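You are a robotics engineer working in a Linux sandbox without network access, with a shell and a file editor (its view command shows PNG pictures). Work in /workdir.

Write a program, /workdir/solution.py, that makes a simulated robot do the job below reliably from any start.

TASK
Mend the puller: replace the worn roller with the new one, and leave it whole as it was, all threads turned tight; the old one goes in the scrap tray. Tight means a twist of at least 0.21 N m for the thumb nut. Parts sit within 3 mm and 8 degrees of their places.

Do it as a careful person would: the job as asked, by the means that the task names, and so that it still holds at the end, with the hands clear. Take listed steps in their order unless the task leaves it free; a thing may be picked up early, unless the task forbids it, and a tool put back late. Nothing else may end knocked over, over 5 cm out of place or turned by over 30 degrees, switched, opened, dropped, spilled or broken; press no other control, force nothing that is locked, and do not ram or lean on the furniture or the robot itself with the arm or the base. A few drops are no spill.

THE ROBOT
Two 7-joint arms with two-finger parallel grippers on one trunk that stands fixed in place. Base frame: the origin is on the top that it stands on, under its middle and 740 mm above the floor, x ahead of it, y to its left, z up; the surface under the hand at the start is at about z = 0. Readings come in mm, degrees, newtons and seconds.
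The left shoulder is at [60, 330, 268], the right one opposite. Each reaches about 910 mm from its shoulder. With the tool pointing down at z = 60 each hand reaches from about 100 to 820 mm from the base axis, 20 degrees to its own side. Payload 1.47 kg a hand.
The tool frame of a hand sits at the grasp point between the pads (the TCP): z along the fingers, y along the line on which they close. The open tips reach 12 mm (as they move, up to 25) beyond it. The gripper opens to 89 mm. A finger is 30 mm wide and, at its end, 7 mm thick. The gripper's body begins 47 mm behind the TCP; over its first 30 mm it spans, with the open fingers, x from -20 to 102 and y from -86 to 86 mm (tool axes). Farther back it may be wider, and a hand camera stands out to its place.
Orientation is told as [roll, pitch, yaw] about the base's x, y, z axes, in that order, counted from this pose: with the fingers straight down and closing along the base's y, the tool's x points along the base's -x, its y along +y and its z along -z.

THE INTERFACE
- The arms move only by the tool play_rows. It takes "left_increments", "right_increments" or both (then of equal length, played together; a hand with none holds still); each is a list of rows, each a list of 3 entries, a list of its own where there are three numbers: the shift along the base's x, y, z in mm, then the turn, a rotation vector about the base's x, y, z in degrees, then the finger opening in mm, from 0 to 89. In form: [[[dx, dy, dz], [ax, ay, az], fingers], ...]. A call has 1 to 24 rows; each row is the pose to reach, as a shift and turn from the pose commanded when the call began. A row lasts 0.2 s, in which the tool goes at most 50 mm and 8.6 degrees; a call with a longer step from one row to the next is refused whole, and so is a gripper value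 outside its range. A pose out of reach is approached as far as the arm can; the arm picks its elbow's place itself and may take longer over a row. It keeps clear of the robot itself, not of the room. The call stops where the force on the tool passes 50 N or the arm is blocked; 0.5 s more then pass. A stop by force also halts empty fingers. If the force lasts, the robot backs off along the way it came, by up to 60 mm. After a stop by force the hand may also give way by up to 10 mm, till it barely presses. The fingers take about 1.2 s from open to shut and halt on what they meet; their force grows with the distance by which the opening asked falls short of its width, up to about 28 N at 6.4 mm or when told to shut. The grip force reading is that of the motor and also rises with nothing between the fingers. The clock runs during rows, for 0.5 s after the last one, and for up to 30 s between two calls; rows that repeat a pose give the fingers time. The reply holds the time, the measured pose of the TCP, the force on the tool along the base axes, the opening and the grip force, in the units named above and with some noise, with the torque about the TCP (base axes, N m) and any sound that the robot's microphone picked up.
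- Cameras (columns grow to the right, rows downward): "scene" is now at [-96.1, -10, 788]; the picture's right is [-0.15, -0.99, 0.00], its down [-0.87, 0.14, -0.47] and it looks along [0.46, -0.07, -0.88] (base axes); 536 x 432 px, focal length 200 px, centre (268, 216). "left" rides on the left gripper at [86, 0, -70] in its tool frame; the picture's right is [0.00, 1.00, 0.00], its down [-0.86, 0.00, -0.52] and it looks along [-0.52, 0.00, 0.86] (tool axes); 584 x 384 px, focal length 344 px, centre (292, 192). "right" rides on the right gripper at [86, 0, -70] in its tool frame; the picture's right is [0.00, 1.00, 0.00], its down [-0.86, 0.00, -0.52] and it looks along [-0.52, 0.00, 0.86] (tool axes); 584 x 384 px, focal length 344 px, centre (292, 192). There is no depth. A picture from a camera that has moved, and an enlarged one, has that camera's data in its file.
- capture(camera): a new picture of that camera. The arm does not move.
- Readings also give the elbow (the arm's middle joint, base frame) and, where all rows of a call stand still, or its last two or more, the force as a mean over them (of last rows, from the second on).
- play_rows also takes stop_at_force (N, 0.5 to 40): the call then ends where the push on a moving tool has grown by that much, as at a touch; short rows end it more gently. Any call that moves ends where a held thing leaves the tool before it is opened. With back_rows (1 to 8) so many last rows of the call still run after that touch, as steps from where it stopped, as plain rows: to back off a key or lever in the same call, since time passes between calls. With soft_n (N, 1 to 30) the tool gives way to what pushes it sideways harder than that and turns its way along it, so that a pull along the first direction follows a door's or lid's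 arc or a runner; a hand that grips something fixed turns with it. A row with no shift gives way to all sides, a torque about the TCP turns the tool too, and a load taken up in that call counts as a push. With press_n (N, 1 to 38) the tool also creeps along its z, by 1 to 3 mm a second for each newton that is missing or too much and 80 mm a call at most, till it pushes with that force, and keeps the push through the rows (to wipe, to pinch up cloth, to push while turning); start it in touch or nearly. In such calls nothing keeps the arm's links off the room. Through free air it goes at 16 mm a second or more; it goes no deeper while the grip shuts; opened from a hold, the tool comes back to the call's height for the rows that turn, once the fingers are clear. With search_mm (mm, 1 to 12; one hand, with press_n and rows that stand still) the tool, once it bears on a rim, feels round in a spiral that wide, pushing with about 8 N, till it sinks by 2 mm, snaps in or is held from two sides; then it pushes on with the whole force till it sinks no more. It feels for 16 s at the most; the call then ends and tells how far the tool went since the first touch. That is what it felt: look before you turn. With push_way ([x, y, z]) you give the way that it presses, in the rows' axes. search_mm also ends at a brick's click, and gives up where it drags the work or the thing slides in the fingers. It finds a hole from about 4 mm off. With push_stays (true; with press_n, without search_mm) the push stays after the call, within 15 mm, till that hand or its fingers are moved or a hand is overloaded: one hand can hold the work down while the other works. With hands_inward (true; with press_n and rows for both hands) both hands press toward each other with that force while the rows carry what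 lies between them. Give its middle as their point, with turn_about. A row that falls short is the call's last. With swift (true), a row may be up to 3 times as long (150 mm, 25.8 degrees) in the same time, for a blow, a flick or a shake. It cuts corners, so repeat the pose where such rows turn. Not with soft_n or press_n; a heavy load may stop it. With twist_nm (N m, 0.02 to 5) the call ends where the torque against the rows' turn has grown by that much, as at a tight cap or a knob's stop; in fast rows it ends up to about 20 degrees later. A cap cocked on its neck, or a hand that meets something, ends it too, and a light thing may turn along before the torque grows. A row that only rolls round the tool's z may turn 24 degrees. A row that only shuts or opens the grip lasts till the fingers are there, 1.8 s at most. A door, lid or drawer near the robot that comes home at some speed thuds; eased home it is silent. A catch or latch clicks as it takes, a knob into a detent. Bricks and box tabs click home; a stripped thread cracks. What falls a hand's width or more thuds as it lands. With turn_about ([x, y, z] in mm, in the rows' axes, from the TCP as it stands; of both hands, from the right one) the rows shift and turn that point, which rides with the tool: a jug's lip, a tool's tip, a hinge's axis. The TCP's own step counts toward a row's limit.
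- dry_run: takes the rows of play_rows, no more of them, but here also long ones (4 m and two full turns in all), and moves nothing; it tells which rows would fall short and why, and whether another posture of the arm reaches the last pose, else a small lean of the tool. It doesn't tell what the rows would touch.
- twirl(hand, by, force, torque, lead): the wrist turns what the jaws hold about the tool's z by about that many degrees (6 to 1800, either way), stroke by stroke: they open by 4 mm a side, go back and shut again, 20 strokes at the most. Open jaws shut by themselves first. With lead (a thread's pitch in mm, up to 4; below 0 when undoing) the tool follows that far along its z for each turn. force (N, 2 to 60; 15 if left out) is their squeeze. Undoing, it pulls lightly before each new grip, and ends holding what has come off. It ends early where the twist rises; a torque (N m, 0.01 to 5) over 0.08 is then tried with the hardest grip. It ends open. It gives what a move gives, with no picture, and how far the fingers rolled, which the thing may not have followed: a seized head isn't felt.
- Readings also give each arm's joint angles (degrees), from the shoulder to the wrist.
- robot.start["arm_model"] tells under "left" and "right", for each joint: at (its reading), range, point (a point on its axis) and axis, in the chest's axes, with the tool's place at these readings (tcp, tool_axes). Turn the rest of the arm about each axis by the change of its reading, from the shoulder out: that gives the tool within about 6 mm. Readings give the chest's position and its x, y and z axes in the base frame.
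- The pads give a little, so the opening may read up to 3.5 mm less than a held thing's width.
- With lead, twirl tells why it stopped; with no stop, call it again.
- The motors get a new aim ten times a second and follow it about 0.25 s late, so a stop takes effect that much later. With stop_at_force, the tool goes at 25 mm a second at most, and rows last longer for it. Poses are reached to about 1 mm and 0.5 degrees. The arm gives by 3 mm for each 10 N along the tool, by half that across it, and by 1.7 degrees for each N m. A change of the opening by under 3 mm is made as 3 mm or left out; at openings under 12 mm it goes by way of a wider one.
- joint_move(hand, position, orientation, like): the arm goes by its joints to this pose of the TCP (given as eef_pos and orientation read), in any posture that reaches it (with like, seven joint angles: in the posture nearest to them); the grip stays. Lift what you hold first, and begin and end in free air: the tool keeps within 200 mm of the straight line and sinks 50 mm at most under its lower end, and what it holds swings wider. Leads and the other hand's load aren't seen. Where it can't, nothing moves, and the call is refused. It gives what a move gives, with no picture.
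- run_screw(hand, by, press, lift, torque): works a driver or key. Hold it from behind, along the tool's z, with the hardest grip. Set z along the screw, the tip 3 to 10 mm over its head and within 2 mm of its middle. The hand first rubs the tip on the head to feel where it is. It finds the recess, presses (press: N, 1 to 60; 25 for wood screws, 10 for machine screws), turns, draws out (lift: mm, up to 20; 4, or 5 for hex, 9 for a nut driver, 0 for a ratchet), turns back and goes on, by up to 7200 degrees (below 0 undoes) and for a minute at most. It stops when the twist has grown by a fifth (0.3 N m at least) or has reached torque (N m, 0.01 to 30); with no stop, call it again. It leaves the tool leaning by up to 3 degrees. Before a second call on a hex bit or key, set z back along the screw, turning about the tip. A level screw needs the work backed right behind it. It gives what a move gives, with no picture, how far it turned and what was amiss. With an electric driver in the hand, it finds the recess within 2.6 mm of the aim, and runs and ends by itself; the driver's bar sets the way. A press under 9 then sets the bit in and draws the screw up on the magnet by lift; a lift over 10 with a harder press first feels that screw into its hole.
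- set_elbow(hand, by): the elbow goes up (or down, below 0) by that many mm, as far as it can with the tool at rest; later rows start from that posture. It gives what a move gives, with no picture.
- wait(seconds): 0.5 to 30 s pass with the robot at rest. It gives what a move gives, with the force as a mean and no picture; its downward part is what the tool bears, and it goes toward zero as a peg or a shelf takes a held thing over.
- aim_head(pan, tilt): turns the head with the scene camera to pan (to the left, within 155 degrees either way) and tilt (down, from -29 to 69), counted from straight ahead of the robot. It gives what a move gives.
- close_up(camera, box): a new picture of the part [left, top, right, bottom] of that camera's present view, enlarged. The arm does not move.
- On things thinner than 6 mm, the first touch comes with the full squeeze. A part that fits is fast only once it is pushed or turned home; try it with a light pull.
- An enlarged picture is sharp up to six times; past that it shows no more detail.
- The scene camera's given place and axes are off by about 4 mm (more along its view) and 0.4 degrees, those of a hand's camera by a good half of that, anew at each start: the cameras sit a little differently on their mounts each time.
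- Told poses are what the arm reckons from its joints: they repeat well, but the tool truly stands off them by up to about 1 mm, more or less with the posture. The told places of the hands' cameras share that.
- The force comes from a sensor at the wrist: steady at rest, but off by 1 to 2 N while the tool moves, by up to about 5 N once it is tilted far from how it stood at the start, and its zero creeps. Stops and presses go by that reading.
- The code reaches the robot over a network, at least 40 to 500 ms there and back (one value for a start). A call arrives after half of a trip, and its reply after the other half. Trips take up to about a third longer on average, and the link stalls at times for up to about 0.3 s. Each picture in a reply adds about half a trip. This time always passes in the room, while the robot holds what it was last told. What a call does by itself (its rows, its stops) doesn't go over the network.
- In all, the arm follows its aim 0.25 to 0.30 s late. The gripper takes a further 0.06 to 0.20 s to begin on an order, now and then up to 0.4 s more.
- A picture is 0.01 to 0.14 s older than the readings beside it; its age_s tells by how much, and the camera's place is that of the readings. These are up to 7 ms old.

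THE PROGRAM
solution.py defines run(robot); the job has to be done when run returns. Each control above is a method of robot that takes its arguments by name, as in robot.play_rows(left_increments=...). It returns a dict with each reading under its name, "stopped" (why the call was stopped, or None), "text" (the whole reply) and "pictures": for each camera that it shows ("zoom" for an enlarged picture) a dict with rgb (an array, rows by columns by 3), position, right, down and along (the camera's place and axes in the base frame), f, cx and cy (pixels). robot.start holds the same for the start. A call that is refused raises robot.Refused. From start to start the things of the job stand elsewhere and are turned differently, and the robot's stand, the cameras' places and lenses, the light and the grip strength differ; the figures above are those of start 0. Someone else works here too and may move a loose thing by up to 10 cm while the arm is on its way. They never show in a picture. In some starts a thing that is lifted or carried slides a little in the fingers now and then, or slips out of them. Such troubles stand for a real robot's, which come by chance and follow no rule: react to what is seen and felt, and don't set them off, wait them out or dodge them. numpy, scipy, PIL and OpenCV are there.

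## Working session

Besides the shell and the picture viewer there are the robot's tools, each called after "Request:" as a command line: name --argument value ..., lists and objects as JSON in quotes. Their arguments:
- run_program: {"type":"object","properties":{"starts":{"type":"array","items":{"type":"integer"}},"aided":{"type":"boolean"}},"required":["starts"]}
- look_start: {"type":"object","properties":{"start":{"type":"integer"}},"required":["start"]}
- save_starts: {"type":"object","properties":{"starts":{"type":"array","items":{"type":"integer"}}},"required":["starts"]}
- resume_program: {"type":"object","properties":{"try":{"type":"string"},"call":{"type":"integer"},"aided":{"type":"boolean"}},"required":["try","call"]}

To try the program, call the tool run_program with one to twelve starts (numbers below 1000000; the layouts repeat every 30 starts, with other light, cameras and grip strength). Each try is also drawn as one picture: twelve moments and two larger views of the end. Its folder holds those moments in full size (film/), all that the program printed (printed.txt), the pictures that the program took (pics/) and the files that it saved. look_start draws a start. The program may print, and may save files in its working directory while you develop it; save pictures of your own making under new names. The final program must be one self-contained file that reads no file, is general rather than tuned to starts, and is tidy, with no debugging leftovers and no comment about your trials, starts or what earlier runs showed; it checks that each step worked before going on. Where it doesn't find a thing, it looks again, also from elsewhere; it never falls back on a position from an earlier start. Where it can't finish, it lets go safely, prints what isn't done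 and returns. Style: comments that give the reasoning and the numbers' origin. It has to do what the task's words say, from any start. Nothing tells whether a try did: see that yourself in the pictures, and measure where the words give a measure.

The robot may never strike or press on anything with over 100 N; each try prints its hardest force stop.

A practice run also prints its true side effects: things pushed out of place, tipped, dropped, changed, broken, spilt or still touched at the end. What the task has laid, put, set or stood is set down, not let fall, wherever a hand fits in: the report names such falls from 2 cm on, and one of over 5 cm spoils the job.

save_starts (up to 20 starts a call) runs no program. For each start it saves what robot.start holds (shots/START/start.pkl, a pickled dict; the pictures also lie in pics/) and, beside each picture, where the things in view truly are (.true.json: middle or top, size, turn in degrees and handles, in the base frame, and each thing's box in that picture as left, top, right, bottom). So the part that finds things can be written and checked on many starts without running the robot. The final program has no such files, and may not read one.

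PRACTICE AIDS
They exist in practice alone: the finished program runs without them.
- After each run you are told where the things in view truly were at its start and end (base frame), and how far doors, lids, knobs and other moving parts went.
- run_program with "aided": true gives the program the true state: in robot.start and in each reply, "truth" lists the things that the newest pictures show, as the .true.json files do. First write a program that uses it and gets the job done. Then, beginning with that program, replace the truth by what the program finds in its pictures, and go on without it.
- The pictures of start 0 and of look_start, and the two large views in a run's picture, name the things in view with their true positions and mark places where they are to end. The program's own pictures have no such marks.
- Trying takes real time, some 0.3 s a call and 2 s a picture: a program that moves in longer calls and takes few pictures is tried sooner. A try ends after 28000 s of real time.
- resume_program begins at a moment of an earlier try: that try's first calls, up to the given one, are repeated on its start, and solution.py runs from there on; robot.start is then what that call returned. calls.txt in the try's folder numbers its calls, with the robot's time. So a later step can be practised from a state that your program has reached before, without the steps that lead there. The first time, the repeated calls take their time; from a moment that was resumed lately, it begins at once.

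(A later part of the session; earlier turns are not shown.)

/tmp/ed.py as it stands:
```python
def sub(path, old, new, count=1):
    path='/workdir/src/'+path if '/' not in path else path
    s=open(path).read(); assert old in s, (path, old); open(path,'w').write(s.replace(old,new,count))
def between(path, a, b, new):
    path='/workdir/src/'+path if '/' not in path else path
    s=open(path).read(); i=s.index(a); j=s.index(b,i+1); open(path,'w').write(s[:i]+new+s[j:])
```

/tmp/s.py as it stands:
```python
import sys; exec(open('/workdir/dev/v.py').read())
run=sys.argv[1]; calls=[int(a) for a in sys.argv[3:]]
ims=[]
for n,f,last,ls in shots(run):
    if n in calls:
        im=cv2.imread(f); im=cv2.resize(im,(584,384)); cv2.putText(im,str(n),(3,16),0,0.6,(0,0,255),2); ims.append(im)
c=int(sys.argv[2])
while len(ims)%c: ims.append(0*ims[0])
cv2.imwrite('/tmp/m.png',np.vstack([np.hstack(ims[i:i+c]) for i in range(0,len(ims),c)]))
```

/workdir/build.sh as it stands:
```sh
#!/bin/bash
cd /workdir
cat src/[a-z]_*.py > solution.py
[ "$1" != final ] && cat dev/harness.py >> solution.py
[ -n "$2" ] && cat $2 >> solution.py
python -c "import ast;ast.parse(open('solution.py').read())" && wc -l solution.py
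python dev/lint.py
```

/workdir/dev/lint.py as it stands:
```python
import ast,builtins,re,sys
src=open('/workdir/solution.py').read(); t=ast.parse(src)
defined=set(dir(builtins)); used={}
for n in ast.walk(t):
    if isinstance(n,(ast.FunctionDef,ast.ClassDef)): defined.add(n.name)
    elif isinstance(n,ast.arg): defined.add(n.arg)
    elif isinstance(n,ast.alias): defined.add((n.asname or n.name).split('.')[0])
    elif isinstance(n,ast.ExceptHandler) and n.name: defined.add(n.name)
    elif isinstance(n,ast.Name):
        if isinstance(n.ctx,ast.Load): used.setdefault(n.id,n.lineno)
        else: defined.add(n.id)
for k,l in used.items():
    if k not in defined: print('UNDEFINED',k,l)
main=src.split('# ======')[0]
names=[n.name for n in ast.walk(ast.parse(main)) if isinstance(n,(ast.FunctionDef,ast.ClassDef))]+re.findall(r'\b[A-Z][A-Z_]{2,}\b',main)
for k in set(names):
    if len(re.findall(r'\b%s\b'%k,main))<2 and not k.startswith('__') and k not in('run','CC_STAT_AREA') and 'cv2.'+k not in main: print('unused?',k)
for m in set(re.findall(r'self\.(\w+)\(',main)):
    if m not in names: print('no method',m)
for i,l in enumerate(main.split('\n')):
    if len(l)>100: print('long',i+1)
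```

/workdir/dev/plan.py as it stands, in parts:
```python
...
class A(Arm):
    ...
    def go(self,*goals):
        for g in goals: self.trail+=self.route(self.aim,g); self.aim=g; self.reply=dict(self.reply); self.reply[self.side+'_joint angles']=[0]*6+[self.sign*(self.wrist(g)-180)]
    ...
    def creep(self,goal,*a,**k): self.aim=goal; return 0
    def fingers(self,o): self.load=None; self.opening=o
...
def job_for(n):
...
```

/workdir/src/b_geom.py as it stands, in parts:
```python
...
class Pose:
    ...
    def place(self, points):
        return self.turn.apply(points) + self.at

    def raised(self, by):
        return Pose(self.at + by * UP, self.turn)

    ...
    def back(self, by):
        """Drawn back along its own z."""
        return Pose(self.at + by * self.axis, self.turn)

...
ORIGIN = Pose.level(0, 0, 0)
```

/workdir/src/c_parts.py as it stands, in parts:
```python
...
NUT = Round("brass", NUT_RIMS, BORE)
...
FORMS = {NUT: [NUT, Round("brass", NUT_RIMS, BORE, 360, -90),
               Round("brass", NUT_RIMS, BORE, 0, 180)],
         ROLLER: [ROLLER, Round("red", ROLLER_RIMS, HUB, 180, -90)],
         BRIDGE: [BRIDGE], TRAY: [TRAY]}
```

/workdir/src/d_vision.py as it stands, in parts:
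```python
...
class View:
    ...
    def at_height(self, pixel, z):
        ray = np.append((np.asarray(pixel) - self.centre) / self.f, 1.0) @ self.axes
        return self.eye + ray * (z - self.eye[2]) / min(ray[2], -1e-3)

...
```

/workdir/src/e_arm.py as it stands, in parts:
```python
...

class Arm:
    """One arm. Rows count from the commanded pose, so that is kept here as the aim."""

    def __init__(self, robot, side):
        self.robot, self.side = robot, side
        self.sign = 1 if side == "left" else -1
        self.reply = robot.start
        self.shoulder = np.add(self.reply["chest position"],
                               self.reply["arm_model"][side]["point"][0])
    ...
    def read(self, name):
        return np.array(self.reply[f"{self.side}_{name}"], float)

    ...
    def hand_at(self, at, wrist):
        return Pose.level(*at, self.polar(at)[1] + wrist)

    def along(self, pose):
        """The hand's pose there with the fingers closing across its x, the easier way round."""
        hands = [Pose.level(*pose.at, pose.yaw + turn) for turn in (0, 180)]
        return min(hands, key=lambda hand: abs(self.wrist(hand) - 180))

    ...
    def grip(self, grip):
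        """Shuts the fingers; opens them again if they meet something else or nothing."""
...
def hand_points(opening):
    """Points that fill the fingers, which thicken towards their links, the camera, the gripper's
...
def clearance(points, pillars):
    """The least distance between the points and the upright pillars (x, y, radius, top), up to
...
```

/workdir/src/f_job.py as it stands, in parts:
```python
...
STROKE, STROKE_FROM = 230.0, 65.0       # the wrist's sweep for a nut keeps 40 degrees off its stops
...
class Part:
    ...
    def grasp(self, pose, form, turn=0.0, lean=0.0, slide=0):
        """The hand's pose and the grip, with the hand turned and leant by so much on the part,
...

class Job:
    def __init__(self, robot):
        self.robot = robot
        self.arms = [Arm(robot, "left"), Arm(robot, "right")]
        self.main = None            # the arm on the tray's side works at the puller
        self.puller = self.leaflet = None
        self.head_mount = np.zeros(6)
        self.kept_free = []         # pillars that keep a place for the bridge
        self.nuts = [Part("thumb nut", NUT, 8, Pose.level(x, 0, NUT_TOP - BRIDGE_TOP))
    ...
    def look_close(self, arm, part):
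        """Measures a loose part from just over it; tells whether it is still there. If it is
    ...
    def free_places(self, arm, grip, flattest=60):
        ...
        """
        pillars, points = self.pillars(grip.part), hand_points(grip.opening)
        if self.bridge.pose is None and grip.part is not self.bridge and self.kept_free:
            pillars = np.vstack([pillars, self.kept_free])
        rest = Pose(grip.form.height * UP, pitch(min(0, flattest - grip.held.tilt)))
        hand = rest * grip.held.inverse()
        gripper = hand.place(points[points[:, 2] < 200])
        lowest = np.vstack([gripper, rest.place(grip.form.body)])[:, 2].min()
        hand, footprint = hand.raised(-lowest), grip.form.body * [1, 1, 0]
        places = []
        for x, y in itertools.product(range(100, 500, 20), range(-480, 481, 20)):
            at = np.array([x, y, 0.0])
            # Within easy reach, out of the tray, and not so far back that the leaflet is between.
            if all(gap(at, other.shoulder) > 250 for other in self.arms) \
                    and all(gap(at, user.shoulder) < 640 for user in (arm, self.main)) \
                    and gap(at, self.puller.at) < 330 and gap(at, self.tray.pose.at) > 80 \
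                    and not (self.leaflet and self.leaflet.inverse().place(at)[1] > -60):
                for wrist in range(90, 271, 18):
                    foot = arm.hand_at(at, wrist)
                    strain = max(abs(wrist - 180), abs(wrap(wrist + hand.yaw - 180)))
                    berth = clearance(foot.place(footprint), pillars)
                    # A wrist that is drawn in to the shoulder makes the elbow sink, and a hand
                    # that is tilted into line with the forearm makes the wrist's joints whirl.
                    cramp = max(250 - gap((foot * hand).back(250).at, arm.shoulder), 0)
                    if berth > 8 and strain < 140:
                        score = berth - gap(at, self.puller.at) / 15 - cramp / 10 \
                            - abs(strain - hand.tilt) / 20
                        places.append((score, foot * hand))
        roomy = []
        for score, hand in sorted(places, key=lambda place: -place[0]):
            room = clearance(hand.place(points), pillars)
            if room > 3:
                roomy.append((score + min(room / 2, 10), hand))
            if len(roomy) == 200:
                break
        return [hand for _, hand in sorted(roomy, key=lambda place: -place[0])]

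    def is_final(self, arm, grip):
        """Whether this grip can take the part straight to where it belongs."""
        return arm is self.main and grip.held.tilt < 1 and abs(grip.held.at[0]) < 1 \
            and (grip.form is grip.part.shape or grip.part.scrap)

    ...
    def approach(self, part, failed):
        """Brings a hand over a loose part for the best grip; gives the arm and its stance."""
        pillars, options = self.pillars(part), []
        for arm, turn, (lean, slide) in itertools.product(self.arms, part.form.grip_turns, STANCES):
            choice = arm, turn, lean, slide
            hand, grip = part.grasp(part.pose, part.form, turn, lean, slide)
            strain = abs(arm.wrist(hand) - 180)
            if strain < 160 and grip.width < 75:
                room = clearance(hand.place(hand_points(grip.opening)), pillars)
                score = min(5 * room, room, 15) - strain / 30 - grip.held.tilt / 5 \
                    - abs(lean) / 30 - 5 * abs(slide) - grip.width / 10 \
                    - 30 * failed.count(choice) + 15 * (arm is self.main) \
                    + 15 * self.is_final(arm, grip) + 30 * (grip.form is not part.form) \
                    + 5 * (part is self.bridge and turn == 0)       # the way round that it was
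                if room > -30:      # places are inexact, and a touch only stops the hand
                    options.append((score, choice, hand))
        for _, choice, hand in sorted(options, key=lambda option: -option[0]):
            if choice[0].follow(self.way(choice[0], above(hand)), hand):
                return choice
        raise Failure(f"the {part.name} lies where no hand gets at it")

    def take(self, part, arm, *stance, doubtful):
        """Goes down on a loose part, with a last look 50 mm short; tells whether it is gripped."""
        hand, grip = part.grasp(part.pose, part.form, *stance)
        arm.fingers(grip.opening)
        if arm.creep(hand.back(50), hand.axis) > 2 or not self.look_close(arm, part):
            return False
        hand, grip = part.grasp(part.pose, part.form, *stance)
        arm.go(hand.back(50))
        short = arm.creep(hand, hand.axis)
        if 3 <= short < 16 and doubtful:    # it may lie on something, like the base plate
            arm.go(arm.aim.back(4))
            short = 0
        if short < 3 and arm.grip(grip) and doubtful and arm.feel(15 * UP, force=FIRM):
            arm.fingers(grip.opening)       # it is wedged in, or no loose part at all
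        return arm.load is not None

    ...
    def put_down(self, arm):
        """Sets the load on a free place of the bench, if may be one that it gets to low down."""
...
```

```bash
cd /workdir && cat dev/ev.py | head -50; python dev/ev.py 036_start7 100 820 | cut -c1-2500 | head -60
```

```text
import sys,re
# ev.py RUN [FROM TO]: the main events, one short line each
run=sys.argv[1]; a,b=(int(sys.argv[2]),int(sys.argv[3])) if sys.argv[2:] else (0,1e9); last=None; out=[]
for l in open(f'/workdir/runs/{run}/log.txt'):
    if not re.match(r' *\d+ ',l): print(l.rstrip()); continue
    n=int(l.split()[0]); t=' '.join(l.split()[2:])
    if not a<=n<=b: continue
    if t.startswith('!!'):
        k=(n,' '.join(t.split()[2:]))
        if k!=last: out.append('%d %s'%(n,t))
        last=k
    elif t.startswith('<< approach'): out.append('%d G%s'%(n,t.split('=')[-1]))
    elif t.startswith(('<< look','<< take')) and 'False' in t: out.append('%d no-%s'%(n,t.split()[1]))
    elif t.startswith(('>> search','>> put_down','>> examine','<< pick','>> lift_off','>> lower','>> tighten')): out.append('%d %s'%(n,t.split()[1]))
    elif t.startswith(('<< examine',)): out.append('%d %s %s'%(n,t.split()[1],t.split('=')[-1]))
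    elif t.startswith(('capture','close_up','aim_head')) and n>40:
        for m in re.finditer(r'([a-z]+ [a-z]+) \[([-\d., ]+)\] y([-\d.]+) t([\d.]+)',t):
            if m.group(1).split()[-1] in('nut','roller','bridge','tray','leaflet') and 'knurled' not in m.group(1): out.append('%d {%s %s y%d t%d}'%(n,m.group(1).replace('thumb ','').replace('bearing ','').replace(' roller',''),m.group(2).replace('.0','').replace(',',''),float(m.group(3)),float(m.group(4))))
    elif re.search(r'(stopped|blocked)',t) and 'play' in t and 'left the tool' not in t and 'stop_at_force' not in t and 'twist_nm' not in t: out.append('%d STOP'%n)
print(' | '.join(out))
  File "solution.py", line 1681, in run
    try: _run(_Spy(robot))
         ~~~~^^^^^^^^^^^^^
  File "solution.py", line 1706, in _run
    job.attempt(drop)
    ~~~~~~~~~~~^^^^^^
  File "solution.py", line 1575, in attempt
    return step(*parts)
  File "solution.py", line 1694, in drop
    arm = job.fetch(nut)
  File "solution.py", line 1665, in g
    try: r = f(*a, **k)
             ~^^^^^^^^^
  File "solution.py", line 1341, in fetch
    raise Failure(f"the {part.name} cannot be got into a good grip")
<run_path>.Failure: the thumb nut cannot be got into a good grip

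105 pick | 111 {nut 372 16 14 y-87 t90} | 111 {puller leaflet 498 -73 133 y-80 t0} | 111 !! DROPPED AT [249.28 63.78 94. ] | 111 search | 119 examine | 133 examine  (Heapbrass <373.29 15.48 29.02 y96.0 t0.0>) | 135 G (right 270 0 1) | 136 no-look | 136 search | 136 examine | 151 examine  (EDGE <371.96 14.88 30.40 y-172.8 t0.0>) | 153 G (right 180 0 1) | 162 pick | 162 put_down | 175 G (right 90 0 0) | 176 {nut 321 -79 14 y-100 t90} | 176 no-look | 176 search | 176 examine | 189 examine  (EDGE <321.92 -78.75 30.40 y169.6 t0.0>) | 191 G (right 90 0 0) | 200 pick | 200 put_down | 211 G (right 90 0 0) | 212 {nut 319 -61 14 y-98 t90} | 212 no-look | 212 search | 212 examine | 225 examine  (EDGE <320.08 -60.87 30.40 y172.5 t0.0>) | 227 G (right 90 0 0) | 235 pick | 235 put_down | 246 G (right 90 0 0) | 247 no-look | 247 search | 247 examine | 260 examine  (EDGE <320.09 -60.68 30.40 y172.4 t0.0>) | 262 G (right 90 0 0) | 270 pick | 270 put_down | 281 G (right 90 0 0) | 282 {nut 319 -59 14 y-98 t90} | 282 no-look | 282 search | 282 examine | 295 examine  (EDGE <320.34 -59.13 30.40 y171.8 t0.0>) | 297 G (right 90 0 0) | 305 pick | 305 put_down | 316 G (right 90 0 0) | 317 {nut 320 -59 14 y-98 t90} | 317 no-look | 317 search | 317 examine | 330 examine  (EDGE <320.47 -59.09 30.40 y171.2 t0.0>) | 332 G (right 90 0 0) | 340 pick | 340 put_down | 351 G (right 90 0 0) | 352 {nut 319 -60 14 y-97 t90} | 352 no-look | 352 search | 352 examine | 365 examine  (EDGE <320.21 -60.23 30.40 y171.4 t0.0>) | 367 G (right 90 0 0) | 375 pick | 375 put_down | 384 !! fetch Failure (the thumb nut cannot be got into a good grip) | 394 G (right 90 0 0) | 395 no-look | 395 search | 395 examine | 408 examine  (EDGE <319.79 -59.41 30.40 y172.0 t0.0>) | 410 G (right 90 0 0) | 418 pick | 418 put_down | 429 G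 (right 90 0 0) | 430 {nut 320 -60 14 y-98 t90} | 430 no-look | 430 search | 430 examine | 443 examine  (EDGE <320.83 -60.08 30.40 y171.4 t0.0>) | 445 G (right 90 0 0) | 453 pick | 453 put_down | 464 G (right 90 0 0) | 465 no-look | 465 search | 465 examine | 478 examine  (EDGE <321.05 -60.10 30.40 y172.1 t0.0>) | 480 G (right 90 0 0) | 488 pick | 488 put_down | 499 G (right 90 0 0) | 500 no-look | 500 search | 500 examine | 513 examine  (EDGE <321.01 -59.39 30.40 y172.1 t0.0>) | 515 G (right 90 0 0) | 523 pick | 523 put_down | 534 G (right 90 0 0) | 535 no-look | 535 search | 535 examine | 548 examine  (EDGE <319.93 -61.14 30.40 y171.6 t0.0>) | 550 G (right 90 0 0) | 558 pick | 558 put_dow
```

```bash
cd /workdir && for s in 2 20 25; do echo "== $s"; python dev/ev.py 036_start$s 100 1100 | sed -e 's/ | [0-9]* no-take//g' -e 's/ | [0-9]* search//g' -e 's/ | [0-9]* examine |/ |/g' -e 's/\.[0-9]*//g' -e 's/ t0>/>/g' -e 's/examine  //g' -e 's/puller //g' | cut -c1-3800; done
```

```text
== 2
103 pick | 109 {nut 470 107 12 y-103 t42} | 109 {leaflet 579 -12 133 y-89 t0} | 109 !! DROPPED AT [351 105 94 ] | 131 (Heapbrass <470 107 26 y51>) | 133 G (right 300 0 0) | 134 no-look | 149 (NUT <468 107 16 y51>) | 151 G (right 300 0 0) | 160 pick | 160 put_down | 171 G (right 0 0 0) | 172 {nut 218 -62 12 y146 t42} | 172 {leaflet 584 -13 133 y-90 t0} | 174 G (right 0 0 0) | 183 pick | 189 {nut 466 114 8 y-13 t0} | 189 !! DROPPED AT [349 112 94 ] | 211 (NUT <466 113 16 y3>) | 213 G (right 0 0 1) | 217 G (right 0 0 1) | 226 pick | 226 put_down | 237 G (right 0 0 0) | 238 {nut 180 -40 8 y-132 t0} | 240 G (right 0 0 0) | 248 pick | 254 {nut 226 241 14 y-44 t90} | 254 !! DROPPED AT [311 121 94 ] | 277 (Heapbrass <227 242 22 y141>) | 286 G (right 120 0 0) | 287 no-look | 307 (Heapbrass <227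 241 22 y135>) | 316 G (right 120 0 0) | 326 pick | 326 put_down
== 20
105 pick | 111 !! DROPPED AT [350 48 94 ] | 133 (UPSIDE <514 -6 16 y-4>) | 135 G (right 0 -45 0) | 138 G (right 0 -45 0) | 160 (UPSIDE <514 -6 16 y-1>) | 169 G (left 30 -45 0) | 180 pick | 180 put_down | 191 G (left 0 -30 0) | 192 {nut 201 -40 14 y163 t90} | 194 G (left 0 -30 0) | 204 pick | 204 put_down | 222 G (right 150 0 0) | 223 {nut 300 236 8 y111 t0} | 225 G (right 150 0 0) | 234 pick | 240 {nut 170 66 8 y-44 t0} | 240 !! DROPPED AT [310 58 94 ] | 267 (NUT <170 66 16 y-0>) | 269 G (right 240 0 0) | 272 G (right 240 0 0) | 281 pick | 281 put_down | 284 !! go Dropped (thumb nut) | 288 {nut 171 -116 8 y11 t180} | 311 (UPSIDE <171 -115 16 y3>) | 324 (UPSIDE <171 -115 16 y9>) | 326 G (right 240 -30 0) | 329 G (right 240 -30 0) | 339 pick | 339 put_down | 342 !! go Dropped (thumb nut) | 346 {nut 88 141 8 y-6 t0} | 377 (NUT <88 141 16 y-2>) | 391 (NUT <88 141 16 y-2>) | 395 G (right 330 0 0) | 398 G (right 240 0 0) | 407 pick | 407 put_down | 418 G (right 0 0 0) | 419 {nut 220 40 8 y-1 t0} | 421 G (right 0 0 0) | 430 pick | 436 {nut 522 -19 14 y133 t90} | 436 !! DROPPED AT [348 67 94 ] | 458 (EDGE <522 -18 30 y-137>) | 461 G (right 270 60 0) | 464 G (right 270 45 0) | 475 pick | 475 put_down
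== 25
104 pick | 110 !! DROPPED AT [346 7 94 ] | 132 (UPSIDE <390 -5 16 y2>) | 134 G (right 0 0 0) | 137 G (right 0 0 0) | 142 no-look_close | 157 (UPSIDE <390 -5 16 y0>) | 159 G (right 0 0 1) | 163 no-look_close | 178 (UPSIDE <390 -5 16 y-1>) | 187 G (left 0 0 0) | 192 no-look_close | 212 (UPSIDE <390 -4 16 y-1>) | 221 G (left 0 0 1) | 225 no-look_close | 245 (UPSIDE <390 -4 16 y-3>) | 247 G (right 330 0 1) | 252 no-look_close | 267 (UPSIDE <390 -4 16 y-7>) | 269 G (right 30 -15 0) | 273 no-look_close | 288 (UPSIDE <390 -5 16 y-12>) | 290 G (right 30 0 1) | 294 no-look_close | 309 (UPSIDE <390 -5 16 y-20>) | 311 G (right 30 0 0) | 315 no-look_close | 330 (UPSIDE <390 -4 16 y-20>) | 339 G (left 30 0 1) | 344 no-look_close | 364 (UPSIDE <390 -5 16 y-21>) | 373 G (left 30 0 0) | 377 no-look_close | 397 (UPSIDE <390 -4 16 y-25>) | 399 G (right 30 0 0) | 403 no-look_close | 418 (UPSIDE <390 -5 16 y-32>) | 420 G (right 30 0 1) | 424 no-look_close | 439 (UPSIDE <390 -5 16 y-27>) | 439 !! pick Failure (the thumb nut cannot be picked up) | 459 (UPSIDE <390 -5 16 y-27>) | 461 G (right 30 0 0) | 464 G (right 30 0 0) | 468 no-look_close | 483 (UPSIDE <390 -5 16 y-30>) | 485 G (right 30 0 1) | 489 no-look_close | 504 (UPSIDE <390 -5 16 y-37>) | 506 G (right 60 -15 0) | 511 no-look_close | 526 (UPSIDE <390 -5 16 y-43>) | 528 G (right 60 0 1) | 532 no-look_close | 547 (UPSIDE <390 -5 16 y-49>) | 549 G (right 60 0 0) | 553 no-look_close | 568 (UPSIDE <390 -5 16 y-56>) | 577 G (left 60 0 0) | 582 no-look_close | 602 (UPSIDE <390 -5 16 y-49>) | 611 G (left 60 0 1) | 615 no-look_close | 635 (UPSIDE <390 -5 16 y-50>) | 637 G (right 60 0 1) | 641 no-look_close | 656 (UPSIDE <390 -5 16 y-51>) | 665 G (left 30 0 0) | 670 no-look_close | 690 (UPSIDE <390 -4 16 y-45>) | 692 G (right 0 0 1) | 717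 (UPSIDE <390 -5 16 y-45>) | 719 G (right 210 30 0) | 739 (UPSIDE <390 -5 16 y-49>) | 741 G (right 60 0 -1) | 754 pick | 754 put_down | 767 G (right 0 0 0) | 768 {nut 158 106 8 y165 t180} | 768 {nut 330 -62 102 y-89 t0} | 768 {leaflet 502 116 133 y-84 t0} | 768 no-look | 783 (UPSIDE <157 105 16 y-86>) | 789 G (right 270 -15 0) | 798 pick | 798 put_down | 809 G (right 0 0 0) | 810 {nut 239 110 8 y112 t0} | 810 no-look | 823 (NUT <239 110 16 y-96>) | 825 G (right 0 0 0) | 833 pick | 839 {nut 392 -13 8 y90 t0} | 839 {leaflet 504 117 133 y-83 t0} | 839 !! DROPPED AT [349 0 94 ] | 861 (NUT <392 -13 16 y2>) | 863 G (right 0 0 0) | 866 G (right 0 0 0) | 871 no-look_close | 886 (NUT <392 -13 16 y6>) | 888 G (right 0 0 1) | 892 no-look_close | 907 (NUT <391 -12 16 y-0>) | 916 G (left 0 0 1) | 921 no-look_close | 941 (NUT <392 -13 16 y0>) | 950 G (left 0 0 0) | 954 no-look_close | 974 (NUT <392 -12 16 y4>) | 976 G (right 0 0 0) | 985 pick | 985 put_down | 996 G (right 0 0 0) | 997 {nut 240 -140 8 y-12 t0} | 999 G (right 0 0 0) | 1007 pick | 1013 {nut 409 14 11 y-77 t22} | 1013 !! DROPPED AT [351 -1 94 ] | 1044 (NUT <407 12 16 y-4>) | 1046 G (right 0 0 1) | 1049 G (right 0 0 1) | 1058 pick | 1058 put_down
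```

```bash
cd /workdir && python /tmp/s.py 036_start25 3 135 142 163 252 315 871
```

```text
(no output)
```

View /tmp/m.png

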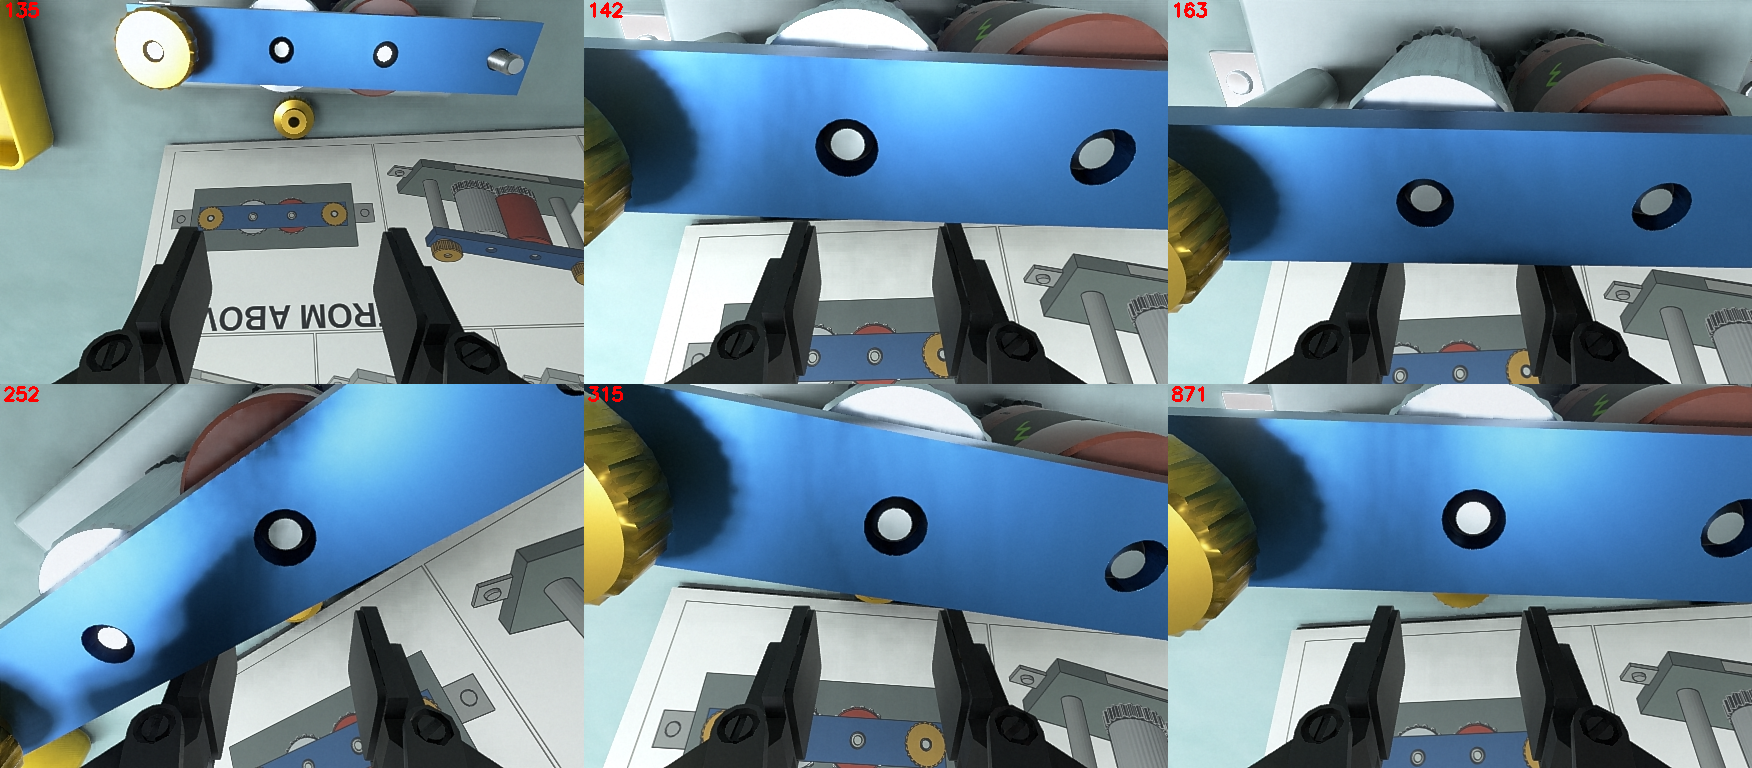

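```bash
cd /workdir && cat > /tmp/e3.py <<'E'
exec(open('/tmp/ed.py').read())
sub('f_job.py','''        """Goes down on a loose part, with a last look 50 mm short; tells whether it is gripped."""
''','''        """Goes down on a loose part, with a last look 50 mm short; tells whether it is gripped.

        A doubtful part has just been seen from all round, but may be hidden from there, lie on
        something like the base plate, or be wedged in.
        """
''')
sub('f_job.py','''        if arm.creep(hand.back(50), hand.axis) > 2 or not self.look_close(arm, part):
''','''        if arm.creep(hand.back(50), hand.axis) > 2 or not (self.look_close(arm, part) or doubtful):
''')
sub('f_job.py','''        if 3 <= short < 16 and doubtful:    # it may lie on something, like the base plate
''','''        if 3 <= short < 16 and doubtful:
''')
sub('f_job.py','''            arm.fingers(grip.opening)       # it is wedged in, or no loose part at all
''','''            arm.fingers(grip.opening)
''')
sub('f_job.py','''        hand, footprint = hand.raised(-lowest), grip.form.body * [1, 1, 0]
        places = []
''','''        hand, footprint = hand.raised(-lowest), grip.form.body * [1, 1, 0]
        points, places = hand.place(points), []
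        if grip.form.lies:      # the grip that stands it up will need room as well
            righting, later = grip.part.grasp(ORIGIN.raised(grip.form.height), grip.form)
            points = np.vstack([points, righting.place(hand_points(later.opening))])
''')
sub('f_job.py','''                        places.append((score, foot * hand))
        roomy = []
        for score, hand in sorted(places, key=lambda place: -place[0]):
            room = clearance(hand.place(points), pillars)
            if room > 3:
                roomy.append((score + min(room / 2, 10), hand))
''','''                        places.append((score, foot))
        roomy = []
        for score, foot in sorted(places, key=lambda place: -place[0]):
            room = clearance(foot.place(points), pillars)
            if room > 3:
                roomy.append((score + min(room / 2, 10), foot * hand))
''')
sub('f_job.py','30 * (grip.form is not part.form)','35 * (grip.form is not part.form)')
E
python /tmp/e3.py; ./build.sh dev; cat dev/plan.py | head -60
```

```text
1691 solution.py
exec(open('/workdir/dev/v.py').read())
import pickle,time
class Fake:
    class Refused(Exception): pass
    def __init__(s,n): s.start=pickle.load(open(f'/workdir/shots/{n}/start.pkl','rb'))
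class A(Arm):
    def reaches(self,goals): return all(np.linalg.norm(g.place([0,0,247])-self.shoulder)<720 and gap(g.at,self.shoulder)>170 for g in goals)
    def park(self,swivel=0): pass
    def follow(self,way,*then):
        ok=self.reaches(way+list(then))
        if ok: self.go(*way)
        return ok
    def go(self,*goals):
        for g in goals: self.trail+=self.route(self.aim,g); self.aim=g; self.reply=dict(self.reply); self.reply[self.side+'_joint angles']=[0]*6+[self.sign*(self.wrist(g)-180)]
    def sink(self,goal,*a,**k): self.aim=goal; return 0
    def creep(self,goal,*a,**k): self.aim=goal; return 0
    def fingers(self,o): self.load=None; self.opening=o
    def rise(self,z=HOVER): self.aim=self.aim.at_height(z)
    @property
    def pose(self): return self.aim if hasattr(self,'aim') else Arm.pose.fget(self)
def job_for(n):
    t=truth(n); r=Fake(n); j=Job(r); j.arms=[A(r,'left'),A(r,'right')]; j.main=j.arms[1]
    for a in j.arms: a.trail=[]
    c=t['bearing bridge']['centre']; j.puller=Pose.level(c[0],c[1],94,90)
    j.tray.form=TRAY; j.tray.pose=Pose.level(c[0]+30,c[1]-270,40,-92)
    c=t['new roller']['centre']; j.new.form=ROLLER; j.new.pose=Pose.level(c[0],c[1],60,t['new roller']['yaw'])
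    l=t['film puller leaflet']; j.leaflet=Pose.level(*l['centre'][:2],0,l['yaw'])*Pose.level(0,-87,0)
    _,grip=j.bridge.grasp(ORIGIN,BRIDGE); j.main.opening=89
    j.kept_free=BRIDGE.pillars(j.free_places(j.main,grip)[0]*grip.held)
    return j
def P(p): return (int((520-p[1])*0.4),int((680-p[0])*0.4))
def show(j,txt):
    im=np.full((290,416,3),255,np.uint8)
    for x,y,r,top in j.pillars(): cv2.circle(im,P((x,y)),int(r*0.4),(int(200-top*0.6),)*3,-1)
    for p in j.main.trail: cv2.circle(im,P(p.at),1,(255,0,0) if p.at[2]>185 else (0,0,255),-1)
    for i,t in enumerate(txt): cv2.putText(im,t,(3,14+14*i),0,0.42,(0,120,0),1)
    return im
if __name__=='__main__':
    ims=[]
    for n in (map(int,sys.argv[1:]) if sys.argv[1:] else range(30)):
        j=job_for(n); arm=j.main; txt=[str(n)]; t0=time.time()
        for part in j.nuts+[j.bridge]:
            seat=j.puller*part.seat
            h=arm.hand_at(seat.at,STROKE_FROM+STROKE) if part.shape is NUT else arm.along(seat)
            hand,grip=part.grasp(h,part.shape); arm.go(hand.at_height(149)); arm.trail=[] if part is j.nuts[0] else arm.trail
            arm.load=grip; arm.opening=0
            try: j.put_down(arm)
            except Failure as e: txt.append('FAIL'); continue
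            pil=j.pillars(part); hand=arm.aim.at_height(27)
            txt[0]+=' | %d %d'%(clearance(np.array(part.form.pillars(part.pose))[:,:3]*[1,1,0],pil)-6,clearance(hand.place(hand_points(50)),pil))
        g=[]
        for part in [j.new,j.bridge]+j.nuts:
            try: t=list(arm.trail); a,turn,lean,slide=j.approach(part,[]); arm.trail=t; g.append('%s%d%s'%(a.side[0],lean,'s' if slide else ''))
            except Failure as e: g.append('X')
            keep=part.pose; part.pose=None; part.keep=keep
        for part in [j.new,j.bridge]+j.nuts: part.pose=part.keep
        txt.append(' '.join(g)); print(txt,'%.1fs'%(time.time()-t0)); ims.append(show(j,txt))
    grid(ims,5 if len(ims)>12 else 4,'/tmp/m.png')
```

```bash
cd /workdir && cat > dev/right.py <<'E'
__name__='x'
exec(open('/workdir/dev/plan.py').read())
import copy
def place(j,part):
    arm=j.main; seat=j.puller*part.seat
    h=arm.hand_at(seat.at,STROKE_FROM+STROKE) if part.shape is NUT else arm.along(seat)
    hand,grip=part.grasp(h,part.shape); arm.go(hand.at_height(149)); arm.load=grip; arm.opening=0; j.put_down(arm)
for n in (map(int,sys.argv[1:]) if sys.argv[1:] else range(30)):
    out=[]
    for late in (0,1):
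      for what,fi,turn in (('nut',1,90),('nut',2,0),('new',1,90)):
        j=job_for(n); arm=j.main
        if late:
            place(j,j.nuts[1]); place(j,j.bridge); j.kept_free=[]
        part=j.nuts[0] if what=='nut' else j.new
        if what=='new': place(j,j.nuts[0])
        form=FORMS[part.shape][fi]; part.form=form
        pose=arm.hand_at(np.array([*j.puller.at[:2],form.height]),180-turn).raised(150); part.pose=None
        hand,grip=part.grasp(pose,form,turn); arm.go(hand); arm.load=grip; arm.opening=0
        s=''
        try:
            for k in range(5):
                j.put_down(arm)
                arm,*st=j.approach(part,[])
                hand,grip=part.grasp(part.pose,part.form,*st)
                if j.is_final(arm,grip): break
                s+=('+' if grip.form is not part.form else '0') if arm is j.main else ('L' if grip.form is not part.form else 'l')
                arm.go(hand); arm.load=grip; arm.opening=0; part.pose=None
            else: s+='LOOP'
        except Failure as e: s+='FAIL'
        out.append(s)
    print(n,out,flush=True)
E
(timeout 560 python dev/right.py $(seq 0 14) > /tmp/r1.txt 2>&1 & timeout 560 python dev/right.py $(seq 15 29) > /tmp/r2.txt 2>&1; wait); cat /tmp/r1.txt /tmp/r2.txt
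```

```text
Traceback (most recent call last):
  File "/workdir/dev/right.py", line 2, in <module>
    exec(open('/workdir/dev/plan.py').read())
    ~~~~^^^^^^^^^^^^^^^^^^^^^^^^^^^^^^^^^^^^^
  File "<string>", line 1, in <module>
  File "<string>", line 3, in <module>
  File "/workdir/src/e_arm.py", line 30, in <module>
    @dataclass
     ^^^^^^^^^
AttributeError: 'NoneType' object has no attribute '__dict__'. Did you mean: '__dir__'?
Traceback (most recent call last):
  File "/workdir/dev/right.py", line 2, in <module>
    exec(open('/workdir/dev/plan.py').read())
    ~~~~^^^^^^^^^^^^^^^^^^^^^^^^^^^^^^^^^^^^^
  File "<string>", line 1, in <module>
  File "<string>", line 3, in <module>
  File "/workdir/src/e_arm.py", line 30, in <module>
    @dataclass
     ^^^^^^^^^
AttributeError: 'NoneType' object has no attribute '__dict__'. Did you mean: '__dir__'?
```

```bash
cd /workdir && cat > /tmp/e4.py <<'E'
exec(open('/tmp/ed.py').read())
s=open('/workdir/src/e_arm.py').read()
i=s.index('@dataclass\nclass Grip:'); j=s.index('class Arm:')
grip=s[i:j].replace('"Part"','Part')
open('/workdir/src/e_arm.py','w').write(s[:i]+s[j:])
sub('f_job.py','class Job:',grip+'class Job:')
E
python /tmp/e4.py; (timeout 560 python dev/right.py $(seq 0 14) > /tmp/r1.txt 2>&1 & timeout 560 python dev/right.py $(seq 15 29) > /tmp/r2.txt 2>&1; wait); cat /tmp/r1.txt /tmp/r2.txt | tail -32
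```

```text
0 ['+', '+', '+', '+', '+', '+']
1 ['+', '+', '+', '+', '+', '+']
2 ['+', '+', '+', '+', '+', '+']
3 ['+', '+', '+', '+', '+', '+']
4 ['+', '+', '+', '+', '+', '+']
5 ['+', '+', '+', '+', '+', '+']
6 ['+', '+', '+', '+', '+', '+']
7 ['+', '+', '+', '+', '+', 'FAIL']
8 ['+', '+', '+', '+', '+', '+']
9 ['+', '+', '+', '+', 'FAIL', '+']
10 ['+', '+', '+', '+', '+', '+']
11 ['+', '+', '+', '+', '+', '+']
12 ['+', '+', '+', '+', '+', '+']
13 ['+', '+', '+', '+', '+', '+']
14 ['+', '+', '+', '+', '+', '+']
15 ['+', '+', '+', '+', '+', '+']
16 ['+', '+', '+', '+', '+', '+']
17 ['+', '+', '+', '+', '+', '+']
18 ['+', 'FAIL', '+', '+', 'FAIL', 'FAIL']
19 ['+', '+', '+', '+', '+', '+']
20 ['+', '+', '+', '+', '+', '+']
21 ['+', '+', '+', '+', '+', '+']
22 ['+', '+', '+', '+', 'FAIL', '+']
23 ['+', '+', '+', '+', '+', '+']
24 ['+', '+', '+', '+', '+', '+']
25 ['+', '+', '+', '+', '+', '+']
26 ['+', '+', '+', '+', '+', '+']
27 ['+', '+', '+', '+', '+', '+']
28 ['+', '+', '+', '+', '+', '+']
29 ['+', '+', '+', '+', '+', '+']
```

```bash
cd /workdir && sed -i "s/        except Failure as e: s+='FAIL'/        except Failure as e: s+='FAIL '+str(e)[:22]/" dev/right.py && cp src/f_job.py /tmp/f_keep.py && (timeout 560 python dev/right.py 7 9 18 22 > /tmp/r1.txt 2>&1; sed -i 's/if grip.form.lies:      # the grip/if False:      # the grip/' src/f_job.py; timeout 500 python dev/right.py 7 9 18 22 > /tmp/r2.txt 2>&1; cp /tmp/f_keep.py src/f_job.py); cat /tmp/r1.txt /tmp/r2.txt
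```

```text
7 ['+', '+', '+', '+', '+', 'FAIL there is no room to pu']
9 ['+', '+', '+', '+', 'FAIL there is no room to pu', '+']
18 ['+', 'FAIL there is no room to pu', '+', '+', 'FAIL there is no room to pu', 'FAIL there is no room to pu']
22 ['+', '+', '+', '+', 'FAIL there is no room to pu', '+']
7 ['+', '+', '00000LOOP', '00000LOOP', '+', '+']
9 ['00000LOOP', '+', '+', '+', '+', '+']
18 ['+', '00000LOOP', '+', '00000LOOP', '00000LOOP', '+']
22 ['00000LOOP', '+', '+', '00000LOOP', '+', '+']
```

```bash
cd /workdir && cat > /tmp/e5.py <<'E'
exec(open('/tmp/ed.py').read())
sub('f_job.py','''        points, places = hand.place(points), []
        if grip.form.lies:      # the grip that stands it up will need room as well
            righting, later = grip.part.grasp(ORIGIN.raised(grip.form.height), grip.form)
            points = np.vstack([points, righting.place(hand_points(later.opening))])
''','''        places = []
''')
between('f_job.py','''        roomy = []
''','    def is_final(','''        # A part on its side will need room for the grip that stands it up as well.
        righting, later = grip.part.grasp(ORIGIN.raised(grip.form.height), grip.form)
        roomy, good = [], 0
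        for score, foot in sorted(places, key=lambda place: -place[0]):
            room = clearance((foot * hand).place(points), pillars)
            if room > 3 and good < 200:
                if grip.form.lies:
                    room = min(room, clearance((foot * righting).place(hand_points(later.opening)),
                                               pillars))
                roomy.append((score + min(10 * room - 30, room / 2, 10), foot * hand))
                good += room > 3
        return [hand for _, hand in sorted(roomy, key=lambda place: -place[0])]

''')
E
python /tmp/e5.py; python - <<'E'
exec(open('/tmp/ed.py').read())
sub('f_job.py','''            room = clearance((foot * hand).place(points), pillars)
            if room > 3 and good < 200:
''','''            room = clearance((foot * hand).place(points), pillars)
            if room > 3:
''')
sub('f_job.py','''                good += room > 3
''','''                good += room > 3
            if good == 200:
                break
''')
E
(timeout 560 python dev/right.py 7 9 > /tmp/r1.txt 2>&1 & timeout 560 python dev/right.py 18 22 > /tmp/r2.txt 2>&1; wait); cat /tmp/r1.txt /tmp/r2.txt
```

```text
7 ['+', '+', '+', '+', '+', '+']
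9 ['+', '+', '+', '+', '+', '+']
18 ['+', '0+', '+', '+', '0+', '+']
22 ['+', '+', '+', '+', '+', '+']
```

```bash
cd /workdir && (timeout 570 python dev/right.py $(seq 0 14) > /tmp/r1.txt 2>&1 & timeout 570 python dev/right.py $(seq 15 29) > /tmp/r2.txt 2>&1; wait); cat /tmp/r1.txt /tmp/r2.txt | grep -v "\['+', '+', '+', '+', '+', '+'\]"; wc -l /tmp/r1.txt /tmp/r2.txt; ./build.sh dev; cp -r src old/src_037; awk 'length>100' src/*.py
```

```text
18 ['+', '0+', '+', '+', '0+', '+']
29 ['+', '0+', '+', '+', '0+', '+']
  15 /tmp/r1.txt
  15 /tmp/r2.txt
  30 total
1694 solution.py
```

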